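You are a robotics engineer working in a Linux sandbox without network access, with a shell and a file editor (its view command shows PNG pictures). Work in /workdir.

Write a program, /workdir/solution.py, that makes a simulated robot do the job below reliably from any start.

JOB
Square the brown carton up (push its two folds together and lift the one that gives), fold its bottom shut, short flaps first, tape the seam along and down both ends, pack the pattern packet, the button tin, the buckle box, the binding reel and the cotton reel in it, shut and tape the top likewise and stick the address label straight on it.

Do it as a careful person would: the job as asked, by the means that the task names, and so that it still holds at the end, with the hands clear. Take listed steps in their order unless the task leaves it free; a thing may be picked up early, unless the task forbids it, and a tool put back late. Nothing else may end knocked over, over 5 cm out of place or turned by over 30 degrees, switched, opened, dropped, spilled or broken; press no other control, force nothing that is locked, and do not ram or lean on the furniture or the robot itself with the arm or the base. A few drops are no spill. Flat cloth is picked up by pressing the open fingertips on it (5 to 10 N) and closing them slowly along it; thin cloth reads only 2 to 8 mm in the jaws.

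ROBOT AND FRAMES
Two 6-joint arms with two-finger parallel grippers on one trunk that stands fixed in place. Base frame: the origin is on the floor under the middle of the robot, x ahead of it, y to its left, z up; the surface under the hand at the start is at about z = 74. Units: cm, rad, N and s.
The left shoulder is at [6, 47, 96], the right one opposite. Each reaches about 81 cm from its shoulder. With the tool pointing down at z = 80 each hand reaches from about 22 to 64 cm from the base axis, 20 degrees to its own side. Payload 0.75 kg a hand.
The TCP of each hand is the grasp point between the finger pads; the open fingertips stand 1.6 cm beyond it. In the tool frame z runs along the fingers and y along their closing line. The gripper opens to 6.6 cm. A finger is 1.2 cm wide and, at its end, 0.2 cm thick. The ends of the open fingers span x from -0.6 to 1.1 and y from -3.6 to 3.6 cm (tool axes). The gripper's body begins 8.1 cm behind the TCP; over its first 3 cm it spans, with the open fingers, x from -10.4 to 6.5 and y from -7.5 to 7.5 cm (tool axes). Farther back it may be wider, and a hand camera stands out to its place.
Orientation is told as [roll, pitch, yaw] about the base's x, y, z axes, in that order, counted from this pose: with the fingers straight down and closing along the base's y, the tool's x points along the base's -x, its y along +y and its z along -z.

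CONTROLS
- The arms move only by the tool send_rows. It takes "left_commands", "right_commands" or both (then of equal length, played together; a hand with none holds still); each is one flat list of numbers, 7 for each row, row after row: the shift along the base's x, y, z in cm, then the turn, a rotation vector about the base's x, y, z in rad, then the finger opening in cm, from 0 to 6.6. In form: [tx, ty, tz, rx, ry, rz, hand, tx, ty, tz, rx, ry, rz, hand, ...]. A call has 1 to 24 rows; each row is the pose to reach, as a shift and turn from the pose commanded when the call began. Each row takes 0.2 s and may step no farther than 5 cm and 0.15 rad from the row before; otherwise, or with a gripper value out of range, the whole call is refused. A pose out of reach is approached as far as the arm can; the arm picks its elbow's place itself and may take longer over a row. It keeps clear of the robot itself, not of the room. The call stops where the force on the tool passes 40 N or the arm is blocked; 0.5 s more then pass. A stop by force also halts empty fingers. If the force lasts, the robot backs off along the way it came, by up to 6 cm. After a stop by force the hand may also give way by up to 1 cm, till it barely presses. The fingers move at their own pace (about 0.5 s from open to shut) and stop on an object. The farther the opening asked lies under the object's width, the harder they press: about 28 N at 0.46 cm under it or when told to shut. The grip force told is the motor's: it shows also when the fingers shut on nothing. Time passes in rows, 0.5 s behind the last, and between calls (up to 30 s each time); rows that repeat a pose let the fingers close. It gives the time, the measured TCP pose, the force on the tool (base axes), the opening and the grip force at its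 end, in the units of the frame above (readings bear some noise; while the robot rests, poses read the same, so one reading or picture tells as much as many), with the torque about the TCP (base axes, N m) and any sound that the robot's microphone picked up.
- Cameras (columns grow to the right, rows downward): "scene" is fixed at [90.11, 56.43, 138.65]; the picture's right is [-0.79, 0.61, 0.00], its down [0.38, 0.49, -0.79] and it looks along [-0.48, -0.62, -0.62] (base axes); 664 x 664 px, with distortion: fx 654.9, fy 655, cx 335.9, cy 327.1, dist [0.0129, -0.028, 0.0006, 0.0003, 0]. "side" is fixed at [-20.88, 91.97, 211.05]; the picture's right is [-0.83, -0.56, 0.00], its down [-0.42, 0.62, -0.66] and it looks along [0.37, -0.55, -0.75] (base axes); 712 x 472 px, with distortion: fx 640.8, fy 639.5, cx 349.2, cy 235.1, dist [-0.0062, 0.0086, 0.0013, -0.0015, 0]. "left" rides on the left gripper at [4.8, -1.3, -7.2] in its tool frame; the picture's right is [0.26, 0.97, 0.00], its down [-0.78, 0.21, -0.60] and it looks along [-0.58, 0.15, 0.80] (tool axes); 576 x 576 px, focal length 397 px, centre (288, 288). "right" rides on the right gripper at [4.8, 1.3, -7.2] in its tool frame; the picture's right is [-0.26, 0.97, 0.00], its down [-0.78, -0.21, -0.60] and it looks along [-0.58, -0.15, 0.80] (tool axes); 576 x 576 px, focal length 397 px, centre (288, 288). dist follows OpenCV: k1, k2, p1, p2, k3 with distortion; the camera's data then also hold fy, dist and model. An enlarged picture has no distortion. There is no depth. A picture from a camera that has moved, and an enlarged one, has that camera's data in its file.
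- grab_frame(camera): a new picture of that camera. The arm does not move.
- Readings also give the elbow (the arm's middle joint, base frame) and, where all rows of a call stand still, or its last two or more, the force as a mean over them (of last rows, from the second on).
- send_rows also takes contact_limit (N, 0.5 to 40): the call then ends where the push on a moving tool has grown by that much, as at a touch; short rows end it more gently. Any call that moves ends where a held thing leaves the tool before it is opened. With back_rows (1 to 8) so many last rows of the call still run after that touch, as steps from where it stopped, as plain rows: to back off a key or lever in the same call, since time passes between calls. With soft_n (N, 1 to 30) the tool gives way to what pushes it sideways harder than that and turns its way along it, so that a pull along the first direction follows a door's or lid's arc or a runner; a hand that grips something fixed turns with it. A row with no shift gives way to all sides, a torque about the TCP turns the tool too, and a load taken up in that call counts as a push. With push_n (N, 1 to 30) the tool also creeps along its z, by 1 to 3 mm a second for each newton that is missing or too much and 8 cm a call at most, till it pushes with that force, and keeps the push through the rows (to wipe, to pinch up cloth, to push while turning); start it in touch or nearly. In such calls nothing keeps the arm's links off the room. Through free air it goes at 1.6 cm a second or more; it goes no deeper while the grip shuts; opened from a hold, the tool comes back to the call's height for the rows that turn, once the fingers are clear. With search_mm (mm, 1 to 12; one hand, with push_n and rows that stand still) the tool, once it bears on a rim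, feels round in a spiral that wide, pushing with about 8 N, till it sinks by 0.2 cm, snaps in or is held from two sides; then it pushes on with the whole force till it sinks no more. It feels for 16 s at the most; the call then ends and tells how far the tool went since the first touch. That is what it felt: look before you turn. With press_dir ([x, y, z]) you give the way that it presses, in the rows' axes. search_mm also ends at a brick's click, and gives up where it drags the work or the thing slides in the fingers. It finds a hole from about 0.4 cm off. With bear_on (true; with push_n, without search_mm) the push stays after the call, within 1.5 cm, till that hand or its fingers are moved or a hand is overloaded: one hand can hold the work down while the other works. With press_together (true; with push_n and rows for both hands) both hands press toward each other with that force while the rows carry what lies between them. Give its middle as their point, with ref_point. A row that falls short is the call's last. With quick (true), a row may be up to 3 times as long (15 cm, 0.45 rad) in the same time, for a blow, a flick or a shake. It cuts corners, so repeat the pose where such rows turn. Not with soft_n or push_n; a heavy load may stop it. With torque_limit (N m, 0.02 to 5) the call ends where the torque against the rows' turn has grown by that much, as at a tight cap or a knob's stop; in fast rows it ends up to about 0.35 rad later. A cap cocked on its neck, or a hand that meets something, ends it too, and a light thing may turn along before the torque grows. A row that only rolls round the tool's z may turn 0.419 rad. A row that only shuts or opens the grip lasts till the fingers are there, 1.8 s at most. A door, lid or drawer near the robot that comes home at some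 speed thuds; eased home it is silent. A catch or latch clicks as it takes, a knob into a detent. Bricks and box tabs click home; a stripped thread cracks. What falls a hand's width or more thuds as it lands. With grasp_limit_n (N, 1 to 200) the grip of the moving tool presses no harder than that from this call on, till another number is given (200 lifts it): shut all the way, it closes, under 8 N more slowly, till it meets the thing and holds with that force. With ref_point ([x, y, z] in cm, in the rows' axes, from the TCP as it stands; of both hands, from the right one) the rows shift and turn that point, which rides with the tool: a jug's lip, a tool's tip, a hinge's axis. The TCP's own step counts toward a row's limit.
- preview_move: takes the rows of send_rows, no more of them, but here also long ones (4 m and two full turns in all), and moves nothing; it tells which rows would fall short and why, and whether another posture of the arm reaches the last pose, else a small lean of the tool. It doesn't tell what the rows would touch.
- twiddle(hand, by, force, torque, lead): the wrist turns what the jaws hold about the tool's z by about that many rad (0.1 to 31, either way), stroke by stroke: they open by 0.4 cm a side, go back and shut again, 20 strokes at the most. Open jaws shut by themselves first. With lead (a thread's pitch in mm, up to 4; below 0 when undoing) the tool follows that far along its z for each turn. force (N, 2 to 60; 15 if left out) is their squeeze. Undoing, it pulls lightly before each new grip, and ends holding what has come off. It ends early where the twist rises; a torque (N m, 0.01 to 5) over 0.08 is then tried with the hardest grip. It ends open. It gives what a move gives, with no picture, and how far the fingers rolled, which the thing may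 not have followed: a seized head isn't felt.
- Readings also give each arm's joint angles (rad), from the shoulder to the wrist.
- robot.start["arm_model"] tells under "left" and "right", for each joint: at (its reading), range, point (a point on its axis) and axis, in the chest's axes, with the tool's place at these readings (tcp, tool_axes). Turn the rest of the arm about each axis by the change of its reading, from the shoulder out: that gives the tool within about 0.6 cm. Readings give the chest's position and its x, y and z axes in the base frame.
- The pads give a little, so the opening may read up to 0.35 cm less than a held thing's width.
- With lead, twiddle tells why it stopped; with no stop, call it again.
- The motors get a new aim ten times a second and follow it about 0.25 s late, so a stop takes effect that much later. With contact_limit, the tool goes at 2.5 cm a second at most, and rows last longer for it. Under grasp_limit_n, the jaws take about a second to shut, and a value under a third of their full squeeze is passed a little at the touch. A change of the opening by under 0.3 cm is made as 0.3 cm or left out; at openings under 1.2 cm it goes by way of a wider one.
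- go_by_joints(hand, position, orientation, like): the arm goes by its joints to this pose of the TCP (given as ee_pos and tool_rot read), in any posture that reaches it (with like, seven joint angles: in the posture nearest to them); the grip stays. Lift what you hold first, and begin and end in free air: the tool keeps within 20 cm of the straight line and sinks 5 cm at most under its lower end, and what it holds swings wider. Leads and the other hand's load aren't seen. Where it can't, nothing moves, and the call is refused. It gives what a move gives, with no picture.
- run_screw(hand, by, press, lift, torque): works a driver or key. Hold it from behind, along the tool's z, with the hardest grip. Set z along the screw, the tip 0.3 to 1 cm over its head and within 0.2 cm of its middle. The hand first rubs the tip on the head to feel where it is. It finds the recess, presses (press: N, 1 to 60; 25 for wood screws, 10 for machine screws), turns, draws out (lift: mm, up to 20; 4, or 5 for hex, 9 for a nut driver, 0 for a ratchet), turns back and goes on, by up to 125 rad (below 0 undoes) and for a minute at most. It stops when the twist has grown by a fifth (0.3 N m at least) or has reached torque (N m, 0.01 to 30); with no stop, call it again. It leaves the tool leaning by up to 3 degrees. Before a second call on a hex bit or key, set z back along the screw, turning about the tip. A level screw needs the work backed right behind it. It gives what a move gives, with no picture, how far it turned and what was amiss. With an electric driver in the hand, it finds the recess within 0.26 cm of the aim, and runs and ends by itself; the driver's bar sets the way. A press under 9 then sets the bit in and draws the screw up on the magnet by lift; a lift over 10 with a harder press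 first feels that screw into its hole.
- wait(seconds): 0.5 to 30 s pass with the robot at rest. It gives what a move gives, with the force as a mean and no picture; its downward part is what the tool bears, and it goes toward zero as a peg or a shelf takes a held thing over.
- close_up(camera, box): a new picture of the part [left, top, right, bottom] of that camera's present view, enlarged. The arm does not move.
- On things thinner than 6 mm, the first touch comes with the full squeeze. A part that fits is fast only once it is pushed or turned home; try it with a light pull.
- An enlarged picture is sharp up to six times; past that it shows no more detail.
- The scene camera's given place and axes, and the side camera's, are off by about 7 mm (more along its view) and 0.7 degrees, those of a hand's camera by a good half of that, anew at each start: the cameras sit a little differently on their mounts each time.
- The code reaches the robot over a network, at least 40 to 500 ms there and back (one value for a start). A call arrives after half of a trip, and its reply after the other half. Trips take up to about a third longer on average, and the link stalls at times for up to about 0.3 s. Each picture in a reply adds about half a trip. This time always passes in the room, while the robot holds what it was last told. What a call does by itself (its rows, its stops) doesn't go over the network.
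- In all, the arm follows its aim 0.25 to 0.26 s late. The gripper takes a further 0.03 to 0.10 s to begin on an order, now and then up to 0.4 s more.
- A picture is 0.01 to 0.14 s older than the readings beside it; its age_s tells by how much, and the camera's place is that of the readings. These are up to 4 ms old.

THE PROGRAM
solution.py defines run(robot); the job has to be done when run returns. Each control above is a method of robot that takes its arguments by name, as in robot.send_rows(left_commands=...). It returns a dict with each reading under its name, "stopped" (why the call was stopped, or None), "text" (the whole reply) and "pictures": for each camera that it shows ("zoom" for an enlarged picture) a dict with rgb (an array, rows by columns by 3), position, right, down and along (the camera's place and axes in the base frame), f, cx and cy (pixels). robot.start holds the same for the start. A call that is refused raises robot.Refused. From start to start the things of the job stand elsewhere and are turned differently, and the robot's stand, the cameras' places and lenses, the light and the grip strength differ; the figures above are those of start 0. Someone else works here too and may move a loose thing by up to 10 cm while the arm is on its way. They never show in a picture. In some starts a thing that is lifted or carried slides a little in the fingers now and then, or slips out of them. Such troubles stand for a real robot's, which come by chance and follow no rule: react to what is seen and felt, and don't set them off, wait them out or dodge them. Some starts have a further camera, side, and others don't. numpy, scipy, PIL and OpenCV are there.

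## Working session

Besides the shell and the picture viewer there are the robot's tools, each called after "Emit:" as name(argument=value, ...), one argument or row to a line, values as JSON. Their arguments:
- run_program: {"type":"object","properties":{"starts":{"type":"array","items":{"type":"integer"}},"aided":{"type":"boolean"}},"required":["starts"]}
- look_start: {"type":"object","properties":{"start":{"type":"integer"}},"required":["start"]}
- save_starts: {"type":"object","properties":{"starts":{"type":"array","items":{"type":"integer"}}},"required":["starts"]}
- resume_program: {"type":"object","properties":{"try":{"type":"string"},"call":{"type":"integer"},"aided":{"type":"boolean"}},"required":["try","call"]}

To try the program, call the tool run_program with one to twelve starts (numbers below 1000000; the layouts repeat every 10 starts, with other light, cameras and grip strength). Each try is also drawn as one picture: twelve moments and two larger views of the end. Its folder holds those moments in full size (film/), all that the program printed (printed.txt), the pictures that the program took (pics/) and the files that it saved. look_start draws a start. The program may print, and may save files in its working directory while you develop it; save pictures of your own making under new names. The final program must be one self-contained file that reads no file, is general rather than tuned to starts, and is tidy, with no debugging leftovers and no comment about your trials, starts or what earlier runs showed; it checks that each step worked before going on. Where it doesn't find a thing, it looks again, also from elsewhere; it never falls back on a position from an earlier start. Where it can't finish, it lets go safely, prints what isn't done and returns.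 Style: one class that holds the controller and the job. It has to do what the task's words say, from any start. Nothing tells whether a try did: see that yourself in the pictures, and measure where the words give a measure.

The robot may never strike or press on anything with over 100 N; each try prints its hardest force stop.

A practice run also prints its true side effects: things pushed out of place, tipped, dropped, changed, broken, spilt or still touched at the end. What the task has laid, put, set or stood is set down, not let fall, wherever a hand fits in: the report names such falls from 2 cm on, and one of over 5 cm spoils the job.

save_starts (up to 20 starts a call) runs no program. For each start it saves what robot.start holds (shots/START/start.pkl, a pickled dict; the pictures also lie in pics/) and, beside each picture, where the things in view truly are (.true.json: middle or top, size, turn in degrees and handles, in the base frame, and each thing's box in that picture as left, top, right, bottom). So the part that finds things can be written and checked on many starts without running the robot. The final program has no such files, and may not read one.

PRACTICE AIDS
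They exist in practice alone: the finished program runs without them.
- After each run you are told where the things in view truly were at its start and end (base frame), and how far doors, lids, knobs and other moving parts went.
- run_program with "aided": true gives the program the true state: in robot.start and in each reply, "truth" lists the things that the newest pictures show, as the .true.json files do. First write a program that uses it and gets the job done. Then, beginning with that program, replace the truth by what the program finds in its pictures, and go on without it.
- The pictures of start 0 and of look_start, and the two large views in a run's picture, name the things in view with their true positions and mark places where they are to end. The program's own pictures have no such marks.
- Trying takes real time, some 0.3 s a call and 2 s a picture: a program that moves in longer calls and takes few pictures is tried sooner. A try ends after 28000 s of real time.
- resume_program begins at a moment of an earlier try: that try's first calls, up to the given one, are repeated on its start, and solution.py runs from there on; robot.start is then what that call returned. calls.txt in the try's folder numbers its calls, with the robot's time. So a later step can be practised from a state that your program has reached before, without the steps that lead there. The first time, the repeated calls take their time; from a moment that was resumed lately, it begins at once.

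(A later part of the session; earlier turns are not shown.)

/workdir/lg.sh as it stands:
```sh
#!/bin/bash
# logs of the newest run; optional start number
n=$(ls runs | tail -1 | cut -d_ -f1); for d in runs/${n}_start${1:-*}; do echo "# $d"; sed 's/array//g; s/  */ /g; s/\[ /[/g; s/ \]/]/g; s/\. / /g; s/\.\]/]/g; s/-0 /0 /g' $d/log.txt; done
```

Emit:
run_program(
  starts=[233,238,242,244,245,246,247,249,250,251],
  aided=true,
)

```text
start 233: the program ran to its end; ended at 282 s after 151 calls; force stops 0; side effects: none; picture: runs/078_start233/film.png
truly, at the start (base frame, cm): brown carton middle [43.0, 3.5, 74.2], turned -90.0 degrees; pattern packet middle [67.8, 29.9, 75.9], turned -129.0 degrees; brown carton inside top [38.5, 3.5, 81.8], turned -90.0 degrees; button tin middle [64.1, 39.5, 76.1], turned -133.0 degrees; buckle box middle [58.0, 32.9, 76.0], turned -141.0 degrees; binding reel middle [57.9, 45.4, 76.0], turned -133.0 degrees; cotton reel middle [51.7, 38.8, 77.4], turned -133.0 degrees; address label middle [47.5, -45.8, 82.4], turned -90.0 degrees; brown carton front bottom flap middle [34.1, 3.5, 74.2], turned to 0.0 degrees (shut 90.0, open 0.0); brown carton left bottom flap middle [34.5, 7.0, 74.8], turned to 0.0 degrees (shut 90.0, open 0.0); brown carton back bottom flap middle [34.1, -11.5, 75.1], turned to 0.0 degrees (shut 90.0, open 0.0); brown carton left wall middle [43.0, 7.0, 74.8], turned to 2.0 degrees (shut 90.0, open 0.0); brown carton back wall middle [43.0, -11.5, 75.1], turned to 178.0 degrees (shut 90.0, open 0.0); brown carton front top flap middle [51.9, 3.5, 74.2], turned to 0.0 degrees (shut 90.0, open 0.0); brown carton left top flap middle [51.5, 7.0, 74.8], turned to 0.0 degrees (shut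 90.0, open 0.0); brown carton back top flap middle [51.9, -11.5, 75.1], turned to 0.0 degrees (shut 90.0, open 0.0)
truly, at the end (base frame, cm): brown carton middle [34.0, -12.8, 86.6], turned -31.0 degrees; pattern packet middle [67.8, 29.9, 75.9], turned -129.0 degrees; brown carton inside top [38.0, -6.3, 91.1], turned -31.0 degrees; button tin middle [64.1, 39.5, 76.1], turned -133.0 degrees; buckle box middle [58.0, 32.9, 76.0], turned -141.0 degrees; binding reel middle [57.9, 45.4, 76.0], turned -133.0 degrees; cotton reel middle [51.7, 38.8, 77.4], turned -133.0 degrees; address label middle [47.5, -45.8, 82.4], turned -90.0 degrees; label feeder middle [50.1, -45.8, 78.6], turned -90.0 degrees; packing tool board middle [45.0, -39.0, 74.4], turned -90.0 degrees; red tape gun middle [44.7, -32.8, 77.8], turned 10.0 degrees; brown carton front bottom flap middle [35.6, -10.2, 94.0], turned to 53.0 degrees (shut 90.0, open 0.0)
truly, parts that move: brown carton front bottom flap turns from 90 (shut) to 0 (open) degrees: 0 at the start, -2.2 to 90.3 on the way, 53 at the end; brown carton left bottom flap turns from 90 (shut) to 0 (open) degrees: 0 at the start, 0 to 127.1 on the way, 88.8 at the end; brown carton back bottom flap turns from 90 (shut) to 0 (open) degrees: 0 at the start, -5.9 to 90.3 on the way, 53 at the end; brown carton left wall turns from 90 (shut) to 0 (open) degrees: 2 at the start, 2 to 135 on the way, 87.4 at the end; brown carton back wall turns from 90 (shut) to 0 (open) degrees: 178 at the start, 45 to 178 on the way, 92.6 at the end; brown carton front top flap turns from 90 (shut) to 0 (open) degrees: 0 at the start, 0 to 7.1 on the way, 7 at the end; brown carton left top flap turns from 90 (shut) to 0 (open) degrees: 0 at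 the start, 0 to 0 on the way, 0 at the end; brown carton back top flap turns from 90 (shut) to 0 (open) degrees: 0 at the start, 0 to 0.5 on the way, 0.3 at the end

start 238: the program ran to its end; ended at 758 s after 404 calls; force stops 0; side effects: none; picture: runs/078_start238/film.png
truly, at the start (base frame, cm): brown carton middle [38.6, 11.7, 74.2], turned -83.0 degrees; pattern packet middle [55.4, 38.2, 75.9], turned -105.0 degrees; brown carton inside top [34.1, 11.1, 81.8], turned -83.0 degrees; button tin middle [48.1, 45.5, 76.1], turned -109.0 degrees; buckle box middle [45.3, 36.9, 76.0], turned -117.0 degrees; binding reel middle [40.0, 48.2, 76.0], turned -109.0 degrees; cotton reel middle [37.1, 39.7, 77.4], turned -109.0 degrees; address label middle [47.0, -39.5, 82.4], turned -89.0 degrees; brown carton back bottom flap middle [31.6, -4.3, 75.1], turned to 0.0 degrees (shut 90.0, open 0.0); brown carton back wall middle [40.4, -3.2, 75.1], turned to 178.0 degrees (shut 90.0, open 0.0); brown carton front bottom flap middle [29.7, 10.6, 74.2], turned to 0.0 degrees (shut 90.0, open 0.0); brown carton back top flap middle [49.2, -2.1, 75.1], turned to 0.0 degrees (shut 90.0, open 0.0); brown carton left bottom flap middle [29.7, 14.1, 74.8], turned to 0.0 degrees (shut 90.0, open 0.0); brown carton left wall middle [38.1, 15.2, 74.8], turned to 2.0 degrees (shut 90.0, open 0.0); brown carton front top flap middle [47.4, 12.8, 74.2], turned to 0.0 degrees (shut 90.0, open 0.0); brown carton left top flap middle [46.6, 16.2, 74.8], turned to 0.0 degrees (shut 90.0, open 0.0)
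truly, at the end (base frame, cm): brown carton middle [47.2, -0.7, 79.2], turned -92.0 degrees; pattern packet middle [39.5, 1.9, 75.7], turned -93.0 degrees; button tin middle [39.4, -2.1, 77.9], turned -172.0 degrees; buckle box middle [39.6, 4.1, 77.8], turned -92.0 degrees; binding reel middle [39.3, -1.5, 80.2], turned -156.0 degrees; cotton reel middle [39.2, -8.1, 76.5], turned -93.0 degrees; address label middle [47.0, -39.4, 82.4], turned -89.0 degrees; label feeder middle [49.6, -39.4, 78.6], turned -89.0 degrees; goods board middle [45.2, 41.7, 74.4], turned -109.0 degrees; packing tool board middle [44.4, -32.7, 74.4], turned -89.0 degrees; red tape gun middle [44.3, -26.7, 77.8], turned 11.0 degrees
truly, parts that move: brown carton back bottom flap turns from 90 (shut) to 0 (open) degrees: 0 at the start, -6 to 90.3 on the way, 90.1 at the end; brown carton back wall turns from 90 (shut) to 0 (open) degrees: 178 at the start, 45 to 178 on the way, 92.6 at the end; brown carton front bottom flap turns from 90 (shut) to 0 (open) degrees: 0 at the start, -2 to 90.3 on the way, 90.1 at the end; brown carton back top flap turns from 90 (shut) to 0 (open) degrees: 0 at the start, -40.1 to 1.6 on the way, -17.5 at the end; brown carton left bottom flap turns from 90 (shut) to 0 (open) degrees: 0 at the start, 0 to 127.4 on the way, 89.8 at the end; brown carton left wall turns from 90 (shut) to 0 (open) degrees: 2 at the start, 2 to 135 on the way, 87.4 at the end; brown carton front top flap turns from 90 (shut) to 0 (open) degrees: 0 at the start, -42 to 8.4 on the way, -18.4 at the end; brown carton left top flap turns from 90 (shut) to 0 (open) degrees: 0 at the start, 0 to 0 on the way, 0 at the end

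start 242: the program ran to its end; ended at 767 s after 475 calls; force stops 0; side effects: cotton reel was dropped, not set down; picture: runs/078_start242/film.png
truly, at the start (base frame, cm): brown carton middle [33.8, 10.2, 74.2], turned -79.0 degrees; pattern packet middle [55.6, 39.4, 75.9], turned -146.0 degrees; brown carton inside top [29.5, 9.4, 81.8], turned -79.0 degrees; button tin middle [54.9, 49.6, 76.1], turned -150.0 degrees; buckle box middle [47.1, 45.0, 76.0], turned -158.0 degrees; binding reel middle [50.5, 57.0, 76.0], turned -150.0 degrees; cotton reel middle [42.7, 52.4, 77.4], turned -150.0 degrees; address label middle [42.4, -40.0, 82.4], turned -95.0 degrees; brown carton front bottom flap middle [25.1, 8.5, 74.2], turned to 0.0 degrees (shut 90.0, open 0.0); brown carton left bottom flap middle [24.8, 12.0, 74.8], turned to 0.0 degrees (shut 90.0, open 0.0); brown carton left wall middle [33.1, 13.7, 74.8], turned to 2.0 degrees (shut 90.0, open 0.0); brown carton back bottom flap middle [28.0, -6.2, 75.1], turned to 0.0 degrees (shut 90.0, open 0.0); brown carton back wall middle [36.7, -4.5, 75.1], turned to 178.0 degrees (shut 90.0, open 0.0); brown carton front top flap middle [42.5, 12.0, 74.2], turned to 0.0 degrees (shut 90.0, open 0.0); brown carton left top flap middle [41.5, 15.3, 74.8], turned to 0.0 degrees (shut 90.0, open 0.0); brown carton back top flap middle [45.4, -2.7, 75.1], turned to 0.0 degrees (shut 90.0, open 0.0)
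truly, at the end (base frame, cm): brown carton middle [46.6, -0.9, 79.2], turned -92.0 degrees; pattern packet middle [39.0, 2.0, 75.7], turned -93.0 degrees; brown carton inside top [38.9, -0.6, 74.8], turned -92.0 degrees; button tin middle [38.7, -2.6, 77.9], turned 149.0 degrees; buckle box middle [39.0, 4.0, 77.8], turned 87.0 degrees; binding reel middle [38.6, -1.9, 80.2], turned 133.0 degrees; cotton reel middle [86.7, 31.2, 75.8], turned -172.0 degrees; address label middle [42.4, -40.0, 82.4], turned -95.0 degrees; label feeder middle [44.9, -40.2, 78.6], turned -95.0 degrees; goods board middle [50.2, 48.6, 74.4], turned -150.0 degrees; packing tool board middle [40.5, -33.0, 74.4], turned -95.0 degrees; red tape gun middle [41.3, -26.7, 77.8], turned 6.0 degrees
truly, parts that move: brown carton front bottom flap turns from 90 (shut) to 0 (open) degrees: 0 at the start, -1.4 to 90.3 on the way, 90.2 at the end; brown carton left bottom flap turns from 90 (shut) to 0 (open) degrees: 0 at the start, 0 to 127.8 on the way, 89.9 at the end; brown carton left wall turns from 90 (shut) to 0 (open) degrees: 2 at the start, 2 to 135 on the way, 87.4 at the end; brown carton back bottom flap turns from 90 (shut) to 0 (open) degrees: 0 at the start, -6 to 90.3 on the way, 90.1 at the end; brown carton back wall turns from 90 (shut) to 0 (open) degrees: 178 at the start, 45 to 178 on the way, 92.6 at the end; brown carton front top flap turns from 90 (shut) to 0 (open) degrees: 0 at the start, -40.8 to 5.9 on the way, -17.5 at the end; brown carton left top flap turns from 90 (shut) to 0 (open) degrees: 0 at the start, 0 to 0 on the way, 0 at the end; brown carton back top flap turns from 90 (shut) to 0 (open) degrees: 0 at the start, -41.8 to 1.5 on the way, -18.2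 at the end

start 244: the program ran to its end; ended at 673 s after 357 calls; force stops 0; side effects: none; picture: runs/078_start244/film.png
truly, at the start (base frame, cm): brown carton middle [42.8, 3.5, 74.2], turned -68.0 degrees; pattern packet middle [40.3, 42.8, 75.9], turned 75.0 degrees; brown carton inside top [38.7, 1.8, 81.8], turned -68.0 degrees; button tin middle [47.5, 35.6, 76.1], turned 71.0 degrees; buckle box middle [50.5, 44.1, 76.0], turned 63.0 degrees; binding reel middle [55.7, 32.8, 76.0], turned 71.0 degrees; cotton reel middle [58.6, 41.3, 77.4], turned 71.0 degrees; address label middle [48.9, -46.9, 82.4], turned -93.0 degrees; brown carton left bottom flap middle [33.6, 3.6, 74.8], turned to 0.0 degrees (shut 90.0, open 0.0); brown carton front bottom flap middle [34.6, 0.2, 74.2], turned to 0.0 degrees (shut 90.0, open 0.0); brown carton back bottom flap middle [40.1, -13.7, 75.1], turned to 0.0 degrees (shut 90.0, open 0.0); brown carton left wall middle [41.5, 6.8, 74.8], turned to 2.0 degrees (shut 90.0, open 0.0); brown carton back wall middle [48.4, -10.4, 75.1], turned to 178.0 degrees (shut 90.0, open 0.0); goods board middle [50.5, 39.3, 74.4], turned 71.0 degrees; brown carton left top flap middle [49.4, 9.9, 74.8], turned to 0.0 degrees (shut 90.0, open 0.0); brown carton front top flap middle [51.1, 6.8, 74.2], turned to 0.0 degrees (shut 90.0, open 0.0)
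truly, at the end (base frame, cm): brown carton middle [46.7, 0.0, 79.2], turned -92.0 degrees; pattern packet middle [39.1, 2.5, 75.7], turned 88.0 degrees; brown carton inside top [39.0, 0.3, 74.8], turned -92.0 degrees; button tin middle [38.8, -1.5, 77.9], turned 23.0 degrees; buckle box middle [39.0, 5.2, 77.8], turned 88.0 degrees; binding reel middle [38.9, -0.5, 80.2], turned -67.0 degrees; cotton reel middle [38.5, -7.0, 77.2], turned 24.0 degrees; address label middle [48.9, -46.9, 82.4], turned -93.0 degrees; label feeder middle [51.5, -47.0, 78.6], turned -93.0 degrees; packing tool board middle [46.7, -40.0, 74.4], turned -93.0 degrees; red tape gun middle [46.8, -33.7, 77.8], turned 9.0 degrees; goods board middle [50.5, 39.3, 74.4], turned 71.0 degrees
truly, parts that move: brown carton left bottom flap turns from 90 (shut) to 0 (open) degrees: 0 at the start, 0 to 127.2 on the way, 89.8 at the end; brown carton front bottom flap turns from 90 (shut) to 0 (open) degrees: 0 at the start, -0.8 to 90.3 on the way, 90.2 at the end; brown carton back bottom flap turns from 90 (shut) to 0 (open) degrees: 0 at the start, -6.2 to 90.3 on the way, 90.1 at the end; brown carton left wall turns from 90 (shut) to 0 (open) degrees: 2 at the start, 2 to 135 on the way, 87.4 at the end; brown carton back wall turns from 90 (shut) to 0 (open) degrees: 178 at the start, 45 to 178 on the way, 92.6 at the end; brown carton left top flap turns from 90 (shut) to 0 (open) degrees: 0 at the start, 0 to 0 on the way, 0 at the end; brown carton front top flap turns from 90 (shut) to 0 (open) degrees: 0 at the start, -39.8 to 7.4 on the way, -17.2 at the end; brown carton back top flap turns from 90 (shut) to 0 (open) degrees: 0 at the start, -37.5 to 1.5 on the way, -16.3 at the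 end

start 245: the program ran to its end; ended at 344 s after 221 calls; force stops 5, the hardest at 50 N; side effects: none; picture: runs/078_start245/film.png
truly, at the start (base frame, cm): brown carton middle [37.2, 15.5, 74.2], turned -90.0 degrees; pattern packet middle [43.7, 44.4, 75.9], turned 98.0 degrees; brown carton inside top [32.7, 15.5, 81.8], turned -90.0 degrees; button tin middle [53.2, 40.4, 76.1], turned 94.0 degrees; buckle box middle [52.6, 49.4, 76.0], turned 86.0 degrees; binding reel middle [61.7, 41.0, 76.0], turned 94.0 degrees; cotton reel middle [61.2, 50.0, 77.4], turned 94.0 degrees; address label middle [51.3, -39.7, 82.4], turned -91.0 degrees; brown carton back bottom flap middle [28.2, 0.5, 75.1], turned to 0.0 degrees (shut 90.0, open 0.0); brown carton back wall middle [37.1, 0.5, 75.1], turned to 178.0 degrees (shut 90.0, open 0.0); brown carton front bottom flap middle [28.3, 15.5, 74.2], turned to 0.0 degrees (shut 90.0, open 0.0); brown carton left bottom flap middle [28.7, 19.0, 74.8], turned to 0.0 degrees (shut 90.0, open 0.0); brown carton left wall middle [37.2, 19.0, 74.8], turned to 2.0 degrees (shut 90.0, open 0.0); brown carton back top flap middle [46.0, 0.4, 75.1], turned to 0.0 degrees (shut 90.0, open 0.0); brown carton front top flap middle [46.1, 15.4, 74.2], turned to 0.0 degrees (shut 90.0, open 0.0); brown carton left top flap middle [45.7, 18.9, 74.8], turned to 0.0 degrees (shut 90.0, open 0.0)
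truly, at the end (base frame, cm): brown carton middle [35.2, -13.7, 86.6], turned -27.0 degrees; pattern packet middle [43.7, 44.4, 75.9], turned 98.0 degrees; brown carton inside top [38.7, -6.8, 91.1], turned -27.0 degrees; button tin middle [53.2, 40.4, 76.1], turned 94.0 degrees; buckle box middle [52.6, 49.4, 76.0], turned 86.0 degrees; binding reel middle [61.7, 41.0, 76.0], turned 94.0 degrees; cotton reel middle [61.2, 50.0, 77.4], turned 94.0 degrees; address label middle [51.4, -39.7, 82.4], turned -91.0 degrees; label feeder middle [54.0, -39.8, 78.6], turned -91.0 degrees; goods board middle [54.5, 45.0, 74.4], turned 94.0 degrees; packing tool board middle [48.9, -32.9, 74.4], turned -91.0 degrees; brown carton front bottom flap middle [36.6, -11.0, 94.0], turned to 53.1 degrees (shut 90.0, open 0.0)
truly, parts that move: brown carton back bottom flap turns from 90 (shut) to 0 (open) degrees: 0 at the start, -5.5 to 90.3 on the way, 53 at the end; brown carton back wall turns from 90 (shut) to 0 (open) degrees: 178 at the start, 45 to 178 on the way, 92.6 at the end; brown carton front bottom flap turns from 90 (shut) to 0 (open) degrees: 0 at the start, 0 to 90.3 on the way, 53.1 at the end; brown carton left bottom flap turns from 90 (shut) to 0 (open) degrees: 0 at the start, 0 to 127.5 on the way, 88.8 at the end; brown carton left wall turns from 90 (shut) to 0 (open) degrees: 2 at the start, 2 to 135 on the way, 87.4 at the end; brown carton back top flap turns from 90 (shut) to 0 (open) degrees: 0 at the start, -1.3 to 0.7 on the way, -0.7 at the end; brown carton front top flap turns from 90 (shut) to 0 (open) degrees: 0 at the start, -0.1 to 5.9 on the way, 1.4 at the end; brown carton left top flap turns from 90 (shut) to 0 (open) degrees: 0 at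 the start, 0 to 0 on the way, 0 at the end

start 246: the program ran to its end; ended at 384 s after 249 calls; force stops 3, the hardest at 57 N; side effects: none; picture: runs/078_start246/film.png
truly, at the start (base frame, cm): brown carton middle [45.3, 10.4, 74.2], turned -87.0 degrees; pattern packet middle [59.3, 35.2, 75.9], turned -84.0 degrees; brown carton inside top [40.8, 10.2, 81.8], turned -87.0 degrees; button tin middle [50.0, 39.4, 76.1], turned -88.0 degrees; buckle box middle [50.3, 30.4, 76.0], turned -96.0 degrees; binding reel middle [41.4, 39.1, 76.0], turned -88.0 degrees; cotton reel middle [41.7, 30.1, 77.4], turned -88.0 degrees; address label middle [54.8, -41.4, 82.4], turned -86.0 degrees; brown carton back bottom flap middle [37.2, -5.1, 75.1], turned to 0.0 degrees (shut 90.0, open 0.0); brown carton front bottom flap middle [36.4, 9.9, 74.2], turned to 0.0 degrees (shut 90.0, open 0.0); brown carton back wall middle [46.1, -4.6, 75.1], turned to 178.0 degrees (shut 90.0, open 0.0); brown carton left bottom flap middle [36.6, 13.4, 74.8], turned to 0.0 degrees (shut 90.0, open 0.0); goods board middle [48.5, 34.8, 74.4], turned -88.0 degrees; brown carton left wall middle [45.1, 13.9, 74.8], turned to 2.0 degrees (shut 90.0, open 0.0); brown carton back top flap middle [55.0, -4.1, 75.1], turned to 0.0 degrees (shut 90.0, open 0.0); brown carton front top flap middle [54.1, 10.9, 74.2], turned to 0.0 degrees (shut 90.0, open 0.0)
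truly, at the end (base frame, cm): brown carton middle [34.3, -12.9, 86.6], turned -33.0 degrees; pattern packet middle [59.3, 35.2, 75.9], turned -84.0 degrees; brown carton inside top [38.4, -6.5, 91.1], turned -33.0 degrees; button tin middle [50.0, 39.4, 76.1], turned -88.0 degrees; buckle box middle [50.3, 30.4, 76.0], turned -96.0 degrees; binding reel middle [41.4, 39.1, 76.0], turned -88.0 degrees; cotton reel middle [41.7, 30.1, 77.4], turned -88.0 degrees; address label middle [55.3, -41.3, 82.4], turned -87.0 degrees; goods board middle [48.5, 34.8, 74.4], turned -88.0 degrees; label feeder middle [57.9, -41.1, 78.6], turned -87.0 degrees; packing tool board middle [52.3, -34.7, 74.4], turned -86.0 degrees; brown carton front bottom flap middle [35.9, -10.4, 94.0], turned to 53.1 degrees (shut 90.0, open 0.0)
truly, parts that move: brown carton back bottom flap turns from 90 (shut) to 0 (open) degrees: 0 at the start, -6.8 to 90.3 on the way, 53 at the end; brown carton front bottom flap turns from 90 (shut) to 0 (open) degrees: 0 at the start, -1.7 to 90.3 on the way, 53.1 at the end; brown carton back wall turns from 90 (shut) to 0 (open) degrees: 178 at the start, 45 to 178 on the way, 92.6 at the end; brown carton left bottom flap turns from 90 (shut) to 0 (open) degrees: 0 at the start, 0 to 127.8 on the way, 88.8 at the end; brown carton left wall turns from 90 (shut) to 0 (open) degrees: 2 at the start, 2 to 135 on the way, 87.4 at the end; brown carton back top flap turns from 90 (shut) to 0 (open) degrees: 0 at the start, -2.3 to 0.3 on the way, -2.3 at the end; brown carton front top flap turns from 90 (shut) to 0 (open) degrees: 0 at the start, 0 to 6.2 on the way, 1.2 at the end; brown carton left top flap turns from 90 (shut) to 0 (open) degrees: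 0 at the start, 0 to 0 on the way, 0 at the end

start 247: the program ran to its end; ended at 324 s after 212 calls; force stops 6, the hardest at 49 N; side effects: none; picture: runs/078_start247/film.png
truly, at the start (base frame, cm): brown carton middle [39.0, 0.1, 74.2], turned -99.0 degrees; pattern packet middle [54.8, 49.2, 75.9], turned -7.0 degrees; brown carton inside top [34.6, 0.8, 81.8], turned -99.0 degrees; button tin middle [48.7, 41.0, 76.1], turned -11.0 degrees; buckle box middle [57.6, 39.4, 76.0], turned -19.0 degrees; binding reel middle [47.2, 32.6, 76.0], turned -11.0 degrees; cotton reel middle [56.0, 30.9, 77.4], turned -11.0 degrees; address label middle [46.8, -48.1, 82.4], turned -90.0 degrees; brown carton back wall middle [36.7, -14.7, 75.1], turned to 178.0 degrees (shut 90.0, open 0.0); brown carton back bottom flap middle [27.9, -13.3, 75.1], turned to 0.0 degrees (shut 90.0, open 0.0); brown carton front bottom flap middle [30.2, 1.5, 74.2], turned to 0.0 degrees (shut 90.0, open 0.0); brown carton left wall middle [39.5, 3.6, 74.8], turned to 2.0 degrees (shut 90.0, open 0.0); brown carton left bottom flap middle [31.1, 4.9, 74.8], turned to 0.0 degrees (shut 90.0, open 0.0); brown carton back top flap middle [45.5, -16.0, 75.1], turned to 0.0 degrees (shut 90.0, open 0.0); brown carton front top flap middle [47.7, -1.2, 74.2], turned to 0.0 degrees (shut 90.0, open 0.0); brown carton left top flap middle [47.9, 2.3, 74.8], turned to 0.0 degrees (shut 90.0, open 0.0)
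truly, at the end (base frame, cm): brown carton middle [35.3, -13.1, 86.6], turned -29.0 degrees; pattern packet middle [54.8, 49.2, 75.9], turned -7.0 degrees; brown carton inside top [39.0, -6.3, 91.1], turned -29.0 degrees; button tin middle [48.7, 41.0, 76.1], turned -11.0 degrees; buckle box middle [57.6, 39.4, 76.0], turned -19.0 degrees; binding reel middle [47.2, 32.6, 76.0], turned -11.0 degrees; cotton reel middle [56.0, 30.9, 77.4], turned -11.0 degrees; address label middle [46.9, -48.2, 82.4], turned -90.0 degrees; label feeder middle [49.5, -48.2, 78.6], turned -90.0 degrees; packing tool board middle [44.4, -41.3, 74.4], turned -90.0 degrees; red tape gun middle [47.1, -34.2, 77.8], turned 34.0 degrees; goods board middle [52.9, 38.6, 74.4], turned -11.0 degrees; brown carton front bottom flap middle [36.8, -10.4, 94.0], turned to 53.0 degrees (shut 90.0, open 0.0)
truly, parts that move: brown carton back wall turns from 90 (shut) to 0 (open) degrees: 178 at the start, 45 to 178 on the way, 92.5 at the end; brown carton back bottom flap turns from 90 (shut) to 0 (open) degrees: 0 at the start, -6.3 to 90.3 on the way, 53 at the end; brown carton front bottom flap turns from 90 (shut) to 0 (open) degrees: 0 at the start, -1.8 to 90.3 on the way, 53 at the end; brown carton left wall turns from 90 (shut) to 0 (open) degrees: 2 at the start, 2 to 135 on the way, 87.5 at the end; brown carton left bottom flap turns from 90 (shut) to 0 (open) degrees: 0 at the start, 0 to 127.3 on the way, 88.8 at the end; brown carton back top flap turns from 90 (shut) to 0 (open) degrees: 0 at the start, -0.2 to 0.8 on the way, -0.2 at the end; brown carton front top flap turns from 90 (shut) to 0 (open) degrees: 0 at the start, 0 to 5.7 on the way, 2.1 at the end; brown carton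 left top flap turns from 90 (shut) to 0 (open) degrees: 0 at the start, 0 to 0 on the way, 0 at the end

start 249: the program ran to its end; ended at 627 s after 376 calls; force stops 0; side effects: none; picture: runs/078_start249/film.png
truly, at the start (base frame, cm): brown carton middle [39.8, -5.5, 74.2], turned -107.0 degrees; pattern packet middle [45.8, 25.9, 75.9], turned 138.0 degrees; brown carton inside top [35.5, -4.3, 81.8], turned -107.0 degrees; button tin middle [55.6, 29.1, 76.1], turned 134.0 degrees; buckle box middle [49.3, 35.6, 76.0], turned 126.0 degrees; binding reel middle [61.7, 35.1, 76.0], turned 134.0 degrees; cotton reel middle [55.5, 41.5, 77.4], turned 134.0 degrees; address label middle [46.0, -55.3, 82.4], turned -91.0 degrees; brown carton left bottom flap middle [32.7, 0.3, 74.8], turned to 0.0 degrees (shut 90.0, open 0.0); brown carton front bottom flap middle [31.3, -3.0, 74.2], turned to 0.0 degrees (shut 90.0, open 0.0); brown carton back bottom flap middle [27.0, -17.3, 75.1], turned to 0.0 degrees (shut 90.0, open 0.0); goods board middle [53.6, 33.4, 74.4], turned 134.0 degrees; brown carton left wall middle [40.8, -2.2, 74.8], turned to 2.0 degrees (shut 90.0, open 0.0); brown carton back wall middle [35.5, -19.9, 75.1], turned to 178.0 degrees (shut 90.0, open 0.0); brown carton left top flap middle [48.9, -4.6, 74.8], turned to 0.0 degrees (shut 90.0, open 0.0); brown carton front top flap middle [48.3, -8.1, 74.2], turned to 0.0 degrees (shut 90.0, open 0.0)
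truly, at the end (base frame, cm): brown carton middle [47.3, -0.7, 79.2], turned -92.0 degrees; pattern packet middle [39.8, 2.4, 75.7], turned 89.0 degrees; brown carton inside top [39.6, -0.5, 74.8], turned -92.0 degrees; button tin middle [39.3, -2.4, 77.7], turned 101.0 degrees; buckle box middle [39.9, 4.0, 77.9], turned 88.0 degrees; binding reel middle [39.5, -1.6, 80.0], turned 86.0 degrees; cotton reel middle [39.3, -8.0, 77.2], turned 116.0 degrees; address label middle [46.0, -55.3, 82.4], turned -91.0 degrees; label feeder middle [48.6, -55.3, 78.6], turned -91.0 degrees; red tape gun middle [43.5, -41.9, 77.8], turned 11.0 degrees; packing tool board middle [43.6, -48.4, 74.4], turned -91.0 degrees; goods board middle [53.6, 33.4, 74.4], turned 134.0 degrees
truly, parts that move: brown carton left bottom flap turns from 90 (shut) to 0 (open) degrees: 0 at the start, 0 to 127.5 on the way, 89.8 at the end; brown carton front bottom flap turns from 90 (shut) to 0 (open) degrees: 0 at the start, -1.6 to 90.3 on the way, 90.1 at the end; brown carton back bottom flap turns from 90 (shut) to 0 (open) degrees: 0 at the start, -6.9 to 90.3 on the way, 90.1 at the end; brown carton left wall turns from 90 (shut) to 0 (open) degrees: 2 at the start, 2 to 135 on the way, 87.4 at the end; brown carton back wall turns from 90 (shut) to 0 (open) degrees: 178 at the start, 45 to 178 on the way, 92.6 at the end; brown carton left top flap turns from 90 (shut) to 0 (open) degrees: 0 at the start, 0 to 0 on the way, 0 at the end; brown carton front top flap turns from 90 (shut) to 0 (open) degrees: 0 at the start, -40.5 to 7.2 on the way, -17.3 at the end; brown carton right top flap turns from 90 (shut) to 0 (open) degrees: -0 at the start, -0 to -0 on the way, 0 at the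 end

start 250: the program ran to its end; ended at 388 s after 228 calls; force stops 6, the hardest at 55 N; side effects: none; picture: runs/078_start250/film.png
truly, at the start (base frame, cm): brown carton middle [40.7, -2.8, 74.2], turned -97.0 degrees; pattern packet middle [46.2, 17.1, 75.9], turned -180.0 degrees; brown carton inside top [36.2, -2.3, 81.8], turned -97.0 degrees; button tin middle [51.3, 26.0, 76.1], turned 176.0 degrees; buckle box middle [42.3, 26.6, 76.0], turned 168.0 degrees; binding reel middle [51.9, 34.6, 76.0], turned 176.0 degrees; cotton reel middle [42.9, 35.2, 77.4], turned 176.0 degrees; address label middle [48.9, -53.2, 82.4], turned -94.0 degrees; brown carton front bottom flap middle [31.8, -1.8, 74.2], turned to 0.0 degrees (shut 90.0, open 0.0); brown carton left bottom flap middle [32.6, 1.6, 74.8], turned to 0.0 degrees (shut 90.0, open 0.0); brown carton back bottom flap middle [30.1, -16.7, 75.1], turned to 0.0 degrees (shut 90.0, open 0.0); brown carton left wall middle [41.1, 0.6, 74.8], turned to 2.0 degrees (shut 90.0, open 0.0); brown carton back wall middle [39.0, -17.7, 75.1], turned to 178.0 degrees (shut 90.0, open 0.0); brown carton front top flap middle [49.5, -3.9, 74.2], turned to 0.0 degrees (shut 90.0, open 0.0); brown carton left top flap middle [49.5, -0.3, 74.8], turned to 0.0 degrees (shut 90.0, open 0.0); goods board middle [46.9, 27.9, 74.4], turned 176.0 degrees
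truly, at the end (base frame, cm): brown carton middle [35.4, -13.0, 86.6], turned -30.0 degrees; pattern packet middle [46.2, 17.1, 75.9], turned -180.0 degrees; brown carton inside top [39.3, -6.4, 91.1], turned -30.0 degrees; button tin middle [51.3, 26.0, 76.1], turned 176.0 degrees; buckle box middle [42.3, 26.6, 76.0], turned 168.0 degrees; binding reel middle [51.9, 34.6, 76.0], turned 176.0 degrees; cotton reel middle [42.9, 35.2, 77.4], turned 176.0 degrees; address label middle [49.9, -53.2, 82.4], turned -95.0 degrees; label feeder middle [52.5, -53.4, 78.6], turned -95.0 degrees; packing tool board middle [47.8, -46.2, 74.4], turned -94.0 degrees; red tape gun middle [52.3, -40.0, 77.8], turned 30.0 degrees; brown carton front bottom flap middle [37.0, -10.4, 94.0], turned to 53.1 degrees (shut 90.0, open 0.0); goods board middle [46.9, 27.9, 74.4], turned 176.0 degrees
truly, parts that move: brown carton front bottom flap turns from 90 (shut) to 0 (open) degrees: 0 at the start, -1.1 to 90.3 on the way, 53.1 at the end; brown carton left bottom flap turns from 90 (shut) to 0 (open) degrees: 0 at the start, 0 to 127.3 on the way, 88.8 at the end; brown carton back bottom flap turns from 90 (shut) to 0 (open) degrees: 0 at the start, -6.1 to 90.3 on the way, 53 at the end; brown carton left wall turns from 90 (shut) to 0 (open) degrees: 2 at the start, 2 to 135 on the way, 87.4 at the end; brown carton back wall turns from 90 (shut) to 0 (open) degrees: 178 at the start, 45 to 178 on the way, 92.6 at the end; brown carton front top flap turns from 90 (shut) to 0 (open) degrees: 0 at the start, -0.3 to 6.5 on the way, 2 at the end; brown carton left top flap turns from 90 (shut) to 0 (open) degrees: 0 at the start, 0 to 1.4 on the way, 1.2 at the end; brown carton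 back top flap turns from 90 (shut) to 0 (open) degrees: 0 at the start, -0.5 to 0.1 on the way, -0.4 at the end

start 251: the program ran to its end; ended at 636 s after 384 calls; force stops 0; side effects: none; picture: runs/078_start251/film.png
truly, at the start (base frame, cm): brown carton middle [44.7, -0.1, 74.2], turned -100.0 degrees; pattern packet middle [43.7, 30.0, 75.9], turned 135.0 degrees; brown carton inside top [40.3, 0.7, 81.8], turned -100.0 degrees; button tin middle [53.6, 32.7, 76.1], turned 131.0 degrees; buckle box middle [47.7, 39.5, 76.0], turned 123.0 degrees; binding reel middle [60.1, 38.3, 76.0], turned 131.0 degrees; cotton reel middle [54.2, 45.1, 77.4], turned 131.0 degrees; address label middle [51.3, -50.7, 82.4], turned -91.0 degrees; brown carton back bottom flap middle [33.3, -13.3, 75.1], turned to 0.0 degrees (shut 90.0, open 0.0); goods board middle [51.9, 37.1, 74.4], turned 131.0 degrees; brown carton front bottom flap middle [35.9, 1.4, 74.2], turned to 0.0 degrees (shut 90.0, open 0.0); brown carton left bottom flap middle [36.9, 4.8, 74.8], turned to 0.0 degrees (shut 90.0, open 0.0); brown carton back wall middle [42.1, -14.9, 75.1], turned to 178.0 degrees (shut 90.0, open 0.0); brown carton left wall middle [45.3, 3.4, 74.8], turned to 2.0 degrees (shut 90.0, open 0.0); brown carton back top flap middle [50.8, -16.4, 75.1], turned to 0.0 degrees (shut 90.0, open 0.0); brown carton front top flap middle [53.4, -1.6, 74.2], turned to 0.0 degrees (shut 90.0, open 0.0)
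truly, at the end (base frame, cm): brown carton middle [47.0, -0.8, 79.2], turned -93.0 degrees; pattern packet middle [39.4, 1.5, 75.7], turned 87.0 degrees; brown carton inside top [39.4, -0.4, 74.8], turned -93.0 degrees; button tin middle [39.4, -2.0, 77.9], turned 84.0 degrees; buckle box middle [39.5, 4.2, 77.8], turned 87.0 degrees; binding reel middle [39.3, -1.7, 80.2], turned 38.0 degrees; cotton reel middle [38.9, -7.3, 77.2], turned 113.0 degrees; address label middle [51.3, -50.7, 82.4], turned -91.0 degrees; label feeder middle [53.9, -50.8, 78.6], turned -91.0 degrees; packing tool board middle [48.9, -43.9, 74.4], turned -91.0 degrees; red tape gun middle [49.5, -38.4, 77.8], turned 4.0 degrees; goods board middle [51.9, 37.1, 74.4], turned 131.0 degrees
truly, parts that move: brown carton back bottom flap turns from 90 (shut) to 0 (open) degrees: 0 at the start, -5.8 to 90.3 on the way, 90.1 at the end; brown carton front bottom flap turns from 90 (shut) to 0 (open) degrees: 0 at the start, -1.6 to 90.3 on the way, 90.1 at the end; brown carton left bottom flap turns from 90 (shut) to 0 (open) degrees: 0 at the start, 0 to 127.5 on the way, 89.8 at the end; brown carton back wall turns from 90 (shut) to 0 (open) degrees: 178 at the start, 45 to 178 on the way, 92.6 at the end; brown carton left wall turns from 90 (shut) to 0 (open) degrees: 2 at the start, 2 to 135 on the way, 87.4 at the end; brown carton back top flap turns from 90 (shut) to 0 (open) degrees: 0 at the start, -43.9 to 5.8 on the way, -19.3 at the end; brown carton front top flap turns from 90 (shut) to 0 (open) degrees: 0 at the start, -42.2 to 6.8 on the way, -18.2 at the end; brown carton left top flap turns from 90 (shut) to 0 (open) degrees: 0 at the start, 0 to 0 on the way, 0 at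 the end
```

```bash
cd /workdir; for s in 233 245 246 247 250; do ./lg.sh $s | sed -n '1p;/tape the bottom t/,$p' | grep -v 'roller\|^==' | sed 's/ th=.*//; s/stopped in row//; s/the force on the tool passed its limit//; s/(the reading.*//' | cut -c1-150 | head -24; done
```

```text
# runs/078_start233
# runs/078_start245
#139 fit [48.8 -26.5 11.2 77.9] v3 0.04 L68 gun err[0.2 0.2 0.1] tilt 0/0 yaw 9.0
#143 fit [48.6 -26.7 10.6 77.7] v3 0.03 L52 gun err[0 0 -0.1] tilt 0/0 yaw 9.0
#145 gun gap 2.17 q [0.6 0.5 2.4 -2.6 0.5 -0.3]
 MOVED #146 red tape gun [48.6 -26.8 77.8] [52.2 -26 77.8] near15
#146 DROP right row 7/9 tips [46 -28.8 90.6]
#153 search tape gun [52 -25.5 40] 0.36
#155 search tape gun [52 -26 35] 0.74
#160 fit [52.2 -25.7 38.7 78] v3 0.04 L62 gun err[0.2 0.2 0.2] tilt 0/0 yaw 37.0
 !! #162 take_gun:1403  1 (right hand):  at 40 N 
#165 fit [52.2 -25.8 37.9 77.9] v3 0.03 L54 gun err[0.1 0.1 0.1] tilt 0/0 yaw 37.0
 !! #166 take_gun:1405  3 (right hand):  at 50 N 
#167 gun gap 0.0 q [0.2 0.4 2.2 2.3 0.5 0.4]
#173 search tape gun [52.5 -25.5 35] 0.38
#175 search tape gun [52 -25.5 35] 0.85
#180 fit [52.3 -25.7 38.1 78] v3 0.03 L64 gun err[0.1 0.2 0.2] tilt 0/0 yaw 37.0
 !! #182 take_gun:1403  1 (right hand):  at 40 N 
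#185 fit [52.2 -25.9 37.5 77.8] v3 0.04 L54 gun err[0 0.2 0] tilt 0/0 yaw 37.0
 !! #186 take_gun:1405  3 (right hand):  at 40 N 
#187 gun gap 0.0 q [0.3 0.5 2.2 2.3 0.4 0.4]
#193 search tape gun [52.5 -25.5 35] 0.38
#195 search tape gun [52.5 -25.5 35] 0.82
#200 fit [52.6 -25.6 38.1 78] v3 0.02 L62 gun err[0.2 0.2 0.2] tilt 0/0 yaw 36.0
#205 fit [52.6 -25.7 38.1 77.9] v3 0.03 L54 gun err[0.1 0.1 0.1] tilt 0/0 yaw 36.0
# runs/078_start246
#166 fit [51.3 -27.7 16.3 77.9] v3 0.05 L63 gun err[0.3 0.8 0.1] tilt 0/0 yaw 14.0
#171 fit [51.3 -27.8 16.6 77.8] v3 0.06 L53 gun err[0.3 0.7 0] tilt 0/0 yaw 14.0
#173 gun gap 2.19 q [0.4 0.5 2.3 -2.9 0.4 -0.1]
 MOVED #174 red tape gun [51.2 -28.4 77.8] [53.6 -26.5 77.8] near16
#174 DROP right row 7/9 tips [48.5 -30.1 90.8]
#181 search tape gun [54.5 -26 45] 0.03
#183 search tape gun [54.5 -26 45] 0.84
#188 fit [53.9 -25.7 54.4 77.9] v3 0.12 L50 gun err[0.8 0.2 0.1] tilt 0/0 yaw 51.0
#193 fit [53.9 -25.7 54.5 77.9] v3 0.13 L45 gun err[0.8 0.2 0.1] tilt 0/0 yaw 51.0
 !! #194 take_gun:1405  3 (right hand):  at 53 N 
#195 gun gap 0.0 q [0.1 0.5 2 1.6 0.6 0.8]
#201 search tape gun [54.5 -26 45] 0.01
#203 search tape gun [54.5 -25.5 50] 0.83
#208 fit [54 -25.6 54.3 77.8] v3 0.13 L49 gun err[0.9 0.2 -0] tilt 0/0 yaw 51.0
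#213 fit [54 -25.7 54.1 77.7] v3 0.13 L47 gun err[0.9 0.2 -0.1] tilt 0/0 yaw 51.0
 !! #214 take_gun:1405  3 (right hand):  at 55 N 
#215 gun gap 0.0 q [0.1 0.5 2 1.6 0.6 0.8]
#221 search tape gun [55 -26 45] 0.00
#223 search tape gun [54.5 -25.5 50] 0.82
#228 fit [54.2 -25.7 54.5 77.7] v3 0.12 L49 gun err[0.8 0.3 -0.1] tilt 0/0 yaw 51.0
#233 fit [54.2 -25.7 54.3 77.7] v3 0.13 L45 gun err[0.9 0.2 -0.1] tilt 0/0 yaw 51.0
 !! #234 take_gun:1405  3 (right hand):  at 57 N 
#235 gun gap 0.0 q [0.1 0.5 2 1.6 0.6 0.8]
# runs/078_start247
#141 fit [43.7 -35.2 11.3 77.9] v3 0.03 L86 gun err[-0.4 0 0.1] tilt 0/0 yaw 10.0
#145 fit [43.7 -35.2 11.4 77.9] v3 0.04 L75 gun err[-0.4 0 0.1] tilt 0/0 yaw 10.0
#147 gun gap 2.18 q [0.4 0.4 2.6 -2.9 0.7 -0]
 MOVED #148 red tape gun [44.1 -35.1 77.8] [47.1 -34.2 77.8] near15
#148 DROP right row 7/9 tips [40.9 -37.6 90.4]
#155 search tape gun [46 -34.5 30] 0.45
#159 fit [46.6 -34.3 35.5 78] v3 0.04 L91 gun err[-0.4 0.2 0.2] tilt 0/0 yaw 34.0
 !! #161 take_gun:1403  1 (right hand):  at 46 N 
#164 fit [46.6 -34.3 35.6 78] v3 0.04 L85 gun err[-0.5 0.2 0.2] tilt 0/0 yaw 34.0
 !! #165 take_gun:1405  3 (right hand):  at 45 N 
#166 gun gap 0.0 q [0 0.3 2.5 2.3 0.6 0.3]
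#172 search tape gun [46.5 -34.5 30] 0.43
#176 fit [46.6 -34.3 35.6 78] v3 0.04 L90 gun err[-0.4 0.2 0.2] tilt 0/0 yaw 34.0
 !! #178 take_gun:1403  1 (right hand):  at 46 N 
#181 fit [46.6 -34.3 35.5 78] v3 0.05 L83 gun err[-0.5 0.2 0.2] tilt 0/0 yaw 34.0
 !! #182 take_gun:1405  3 (right hand):  at 49 N 
#183 gun gap 0.0 q [0 0.3 2.5 2.3 0.6 0.3]
#189 search tape gun [46.5 -34.5 30] 0.44
#193 fit [46.7 -34.3 35.6 78] v3 0.04 L87 gun err[-0.4 0.2 0.2] tilt 0/0 yaw 34.0
 !! #195 take_gun:1403  1 (right hand):  at 45 N 
#198 fit [46.7 -34.3 35.5 78] v3 0.05 L81 gun err[-0.4 0.2 0.2] tilt 0/0 yaw 34.0
 !! #199 take_gun:1405  3 (right hand):  at 46 N 
#200 gun gap 0.0 q [0 0.3 2.5 2.3 0.6 0.3]
# runs/078_start250
#156 fit [46.6 -40.2 7.4 77.9] v3 0.03 L79 gun err[-0.5 -0.1 0.1] tilt 0/0 yaw 6.0
#161 fit [46.6 -40.2 6.9 77.9] v3 0.05 L60 gun err[-0.5 -0.1 0.1] tilt 0/0 yaw 6.0
#163 gun gap 2.2 q [0.2 0.4 2.6 -3 0.6 -0]
 MOVED #164 red tape gun [47.2 -40.3 77.8] [51.6 -40 77.8] near16
#164 DROP right row 7/9 tips [43.7 -42.2 90.3]
#171 search tape gun [51 -41 25] 0.65
#175 fit [50.9 -40.2 31.8 77.9] v3 0.04 L85 gun err[-0.7 0.2 0.1] tilt 0/0 yaw 30.0
 !! #177 take_gun:1403  1 (right hand):  at 42 N 
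#180 fit [50.9 -40.2 31.7 78] v3 0.06 L78 gun err[-0.7 0.2 0.2] tilt 0/0 yaw 30.0
 !! #181 take_gun:1405  3 (right hand):  at 55 N 
#182 gun gap 0.0 q [-0.2 0.4 2.3 2 0.6 0.5]
#188 search tape gun [51 -41 25] 0.72
#192 fit [51.2 -40.2 31.8 78] v3 0.04 L86 gun err[-0.6 0.2 0.2] tilt 0/0 yaw 30.0
 !! #194 take_gun:1403  1 (right hand):  at 43 N 
#197 fit [51.2 -40.3 31.7 77.9] v3 0.06 L77 gun err[-0.7 0.1 0.1] tilt 0/0 yaw 30.0
 !! #198 take_gun:1405  3 (right hand):  at 51 N 
#199 gun gap 0.0 q [-0.2 0.4 2.3 2 0.6 0.5]
#205 search tape gun [51.5 -41 25] 0.72
#209 fit [51.2 -40.2 31.8 77.9] v3 0.04 L85 gun err[-0.7 0.2 0.1] tilt 0/0 yaw 30.0
 !! #211 take_gun:1403  1 (right hand):  at 43 N 
#214 fit [51.2 -40.3 31.8 77.9] v3 0.06 L76 gun err[-0.7 0.1 0.1] tilt 0/0 yaw 30.0
 !! #215 take_gun:1405  4 (right hand):  at 53 N 
#216 gun gap 0.0 q [-0.2 0.4 2.3 2 0.6 0.5]
```

```bash
cd /workdir && ./lg.sh 233 | cut -c1-200 | tail -32; for s in 238 242 244 249 251; do ./lg.sh $s | grep '^# \|DROP\|TRUTH\|TROUBLE\|!! \|MOVED.*gun' | grep -v 'snap' | cut -c1-130; done
```

```text
#82 fit [40.2 2.3 100.3 106.2 -1.8 -0.7 -0.2 1.3] v2 0.00 L140 err[-0.1 -0.3 0 -0.5 0.6] th=74 C[40.3 2.6 86.6] y101
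== #82 fold the bottom shut t153 real260
#85 anchor gap 0.24
#87 fit [40 2.2 100.5 106 1.4 0 -2.8 0.7] v2 0.00 L115 err[0 -0.4 -0.3 -0.3 0.4] th=74 C[40 2.6 86.9] y101
#90 60 le[0 -0.1 -0.1]F[1 1 4] re[0.2 0 0.4]F[-1 -4 5] th=93 B[r58] T[f2] C[39.7 5.2 86.6] y100
#91 free le[-0.1 -0.1 -0.1]F[0 0 4] re[0.4 -0.1 0.1]F[-6 -4 -1] th=83 B[r27] T[f2] C[39.9 3.9 86.7] y100
#92 90 le[0 0 -0.2]F[1 0 4] re[-0.3 0.3 0.1]F[2 2 5] th=89 B[r90] C[40 4.6 86.6] y101
#93 over le[0 -0.1 -0.2]F[1 -1 1] re[0 0.3 0.2]F[0 6 12] th=87 B[r127] C[40 4.3 86.6] y101
#94 let le[0 -0.1 -0.2]F[1 1 3] re[0.2 -0.2 -0.1]F[0 1 -4] th=87 B[r72] T[f2] C[40 4.3 86.4] y100
#97 fit [39.9 4 100.3 93.7 -1.5 0.9 -3.1 68.9] v2 0.00 L113 err[-0.1 -0.3 -0.1 -0.1 0.7] th=87 B[r72] T[f2] C[40 4.3 86.7] y100
#101 fit [39.9 4 100.5 93.6 -1.5 1.1 -2.5 68.5] v2 0.00 L104 err[-0.1 -0.3 0 0 0.6] th=87 B[r72] T[f2] C[40 4.3 86.6] y100
#104 anchor gap 0.24
#106 fit [39.9 3.9 100.3 94.1 0.5 0.4 -3.1 70.6] v2 0.00 L100 err[-0.1 -0.3 -0.3 -0.9 1.1] th=87 B[r72] C[40 4.2 86.9] y101
#109 60 le[0 -0.2 0.3]F[-3 5 4] re[0.2 -0.2 -0.3]F[-1 -2 3] th=87 B[f-2 l58 r72] C[40.1 4 86.7] y100
#110 free le[-0.1 0.1 0]F[-7 4 -1] re[0.2 -0.2 -0.3]F[-1 -1 3] th=87 B[f-2 l27 r72] C[40.1 4 86.7] y100
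#111 90 le[-0.1 -0.4 0.2]F[1 -3 6] re[0.2 -0.2 -0.3]F[-1 -1 2] th=88 B[f-2 l88 r66] C[40 4.2 86.6] y100
#112 over le[0.1 -0.6 0.7]F[3 -9 14] re[0.2 -0.2 -0.3]F[1 0 2] th=90 B[f-2 l127 r66] C[39.8 4.5 86.6] y99
#113 let le[-0.1 -0.1 -0.1]F[1 -1 -4] re[0.2 -0.2 -0.3]F[-1 -2 2] th=87 B[f-2 l67 r66] T[f2] C[40 4 86.6] y100
#116 fit [40 3.7 100.1 93.9 -1.3 66.8 -2.4 63.6] v2 0.00 L98 err[-0.1 -0.3 0.2 0.1 0.6] th=87 B[f-2 l67 r66] T[f2] C[40 4 86.4] y100
#121 fit [39 -5.2 145.4 93.3 -2.8 70.1 -0.8 62.8] v2 0.00 L89 err[-0.1 -0.4 0 -0.7 0] th=87 B[l67 r66] T[f2] C[39.2 -4.8 86.6] y146
#125 49 le[0.1 0.4 -0.7]F[-1 7 5] re[0.3 -0.4 -0.3]F[1 1 7] th=88 B[b48 l91 r100] C[39 -5.4 86.6] y147
#128 fit [38.9 -5.8 146.9 92.1 46.5 85 0.3 94.3] v2 0.01 L46 err[-0.1 -0.4 0 -0.1 -0.5] th=87 B[b48 l91 r89] C[39 -5.4 86.6] y147
#130 near 0.4 le[-0.1 0.2 -0.7]F[1 15 1] re[0.4 -0.4 -0]F[-9 -12 0] th=87 B[f21 b49 l91 r89] C[39.3 -5.4 86.6] y150
#131 near 0.7 le[-0.1 0.1 -0.7]F[2 7 1] re[0.4 -0.5 -0.4]F[-7 -10 3] th=87 B[f56 b49 l91 r89] C[39.3 -5.6 86.7] y150
#132 near 0.7 le[-0.1 0.1 -0.7]F[-1 0 2] re[0.4 -0.2 0.1]F[3 -1 21] th=87 B[f90 b49 l90 r90] C[39.2 -5.6 86.6] y149
#133 off le[-0.1 0.1 -0]F[3 -8 -1] re[0.5 -0.1 0.1]F[3 -1 19] th=87 B[f90 b26 l90 r90] C[39.4 -5.4 86.6] y150
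#135 far90 le[-0.3 -0.1 0.2]F[-3 3 24] re[0.5 -0.2 0.1]F[5 -1 27] th=87 B[f90 b90 l90 r90] C[39.4 -5.4 86.6] y150
#137 held le[-1 -0.9 -0]F[-6 8 21] re[0.1 -0.2 -0.1]F[7 4 0] th=87 B[f90 b90 l90 r90] C[38.9 -6.2 86.6] y150
#139 fit [39.1 -6 149.4 90 90 90 90 90] v2 0.12 L38 err[0.3 0.2 0 -0.4 -2.6] th=87 B[f90 b90 l90 r90] C[38.9 -6.2 86.6] y150
#142 fit [38.7 -6.7 149.3 92.2 90 90 90 90] v3 0.11 L50 err[-0.1 -0.4 0 0.1 -0.4] th=87 B[f90 b90 l90 r90] T[f7] C[38.8 -6.3 86.6] y149
#145 fit [38.7 -6.7 149.4 92.4 89.9 90 90 90] v4 0.11 L64 err[-0.3 -0.5 0 -0.8 -0.2] th=87 B[f90 b90 l90 r90] T[f7] C[39 -6.3 86.6] y150
TROUBLE fold the bottom shut RuntimeError('the carton is not as it should be') ['fold_bottom:1322', 'fold_long:1295', 'sight:953', 'locate:948']
# runs/078_start238
 MOVED #146 red tape gun [44 -26.5 77.8] [44.7 -25.7 77.8] near14
 !! #146 take_gun:1409 heard:thud
#146 DROP right row 7/9 tips [41 -28.6 90.2]
 !! #272 put_in:1737 heard:thud
#272 DROP left row 5/13 tips [53.1 18.4 92.7]
 TRUTH pattern packet [39.5, 1.9, 75.7] tilt 0 yaw -93.00
 !! #375 put_in:1737 heard:thud
#375 DROP left row 4/14 tips [47.6 20.7 91.9]
 TRUTH cotton reel [39.2, -8.1, 76.5] tilt 90 yaw -93.00
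# runs/078_start242
#150 DROP right row 6/9 tips [38.4 -28.1 88.7]
 !! #164 take_gun:1401 right hand out of reach, approached as far as the arm can:row 3 (row 3: the arm would meet the robot's body
 !! #273 put_in:1737 heard:thud
#273 DROP left row 1/15 tips [54.6 38.9 95.6]
 TRUTH pattern packet [39.0, 2.0, 75.7] tilt 0 yaw -93.00
 !! #379 put_in:1737 heard:thud
#379 DROP left row 7/18 tips [54 23.1 94.9]
TROUBLE cotton reel RuntimeError('the cotton reel is not to be seen') ['pack_one:1775']
 TRUTH cotton reel [86.7, 31.2, 75.8] tilt 90 yaw -172.00
# runs/078_start244
 !! #145 take_gun:1409 heard:thud
#145 DROP right row 7/9 tips [43 -36.4 90.5]
# runs/078_start249
 MOVED #146 red tape gun [43.4 -42 77.8] [45.3 -43.1 77.8] near13
#146 DROP right row 6/9 tips [39.9 -44.3 88.8]
 !! #267 put_in:1737 heard:thud
#267 DROP left row 1/9 tips [47.2 19 93.2]
 TRUTH pattern packet [39.8, 2.4, 75.7] tilt 3 yaw 89.00
# runs/078_start251
 MOVED #147 red tape gun [48.8 -38.1 77.8] [51.1 -38.5 77.8] near14
#147 DROP right row 6/9 tips [45.8 -39.8 89.1]
#272 DROP left row 2/9 tips [46.8 18.7 93.8]
 TRUTH pattern packet [39.4, 1.5, 75.7] tilt 0 yaw 87.00
```

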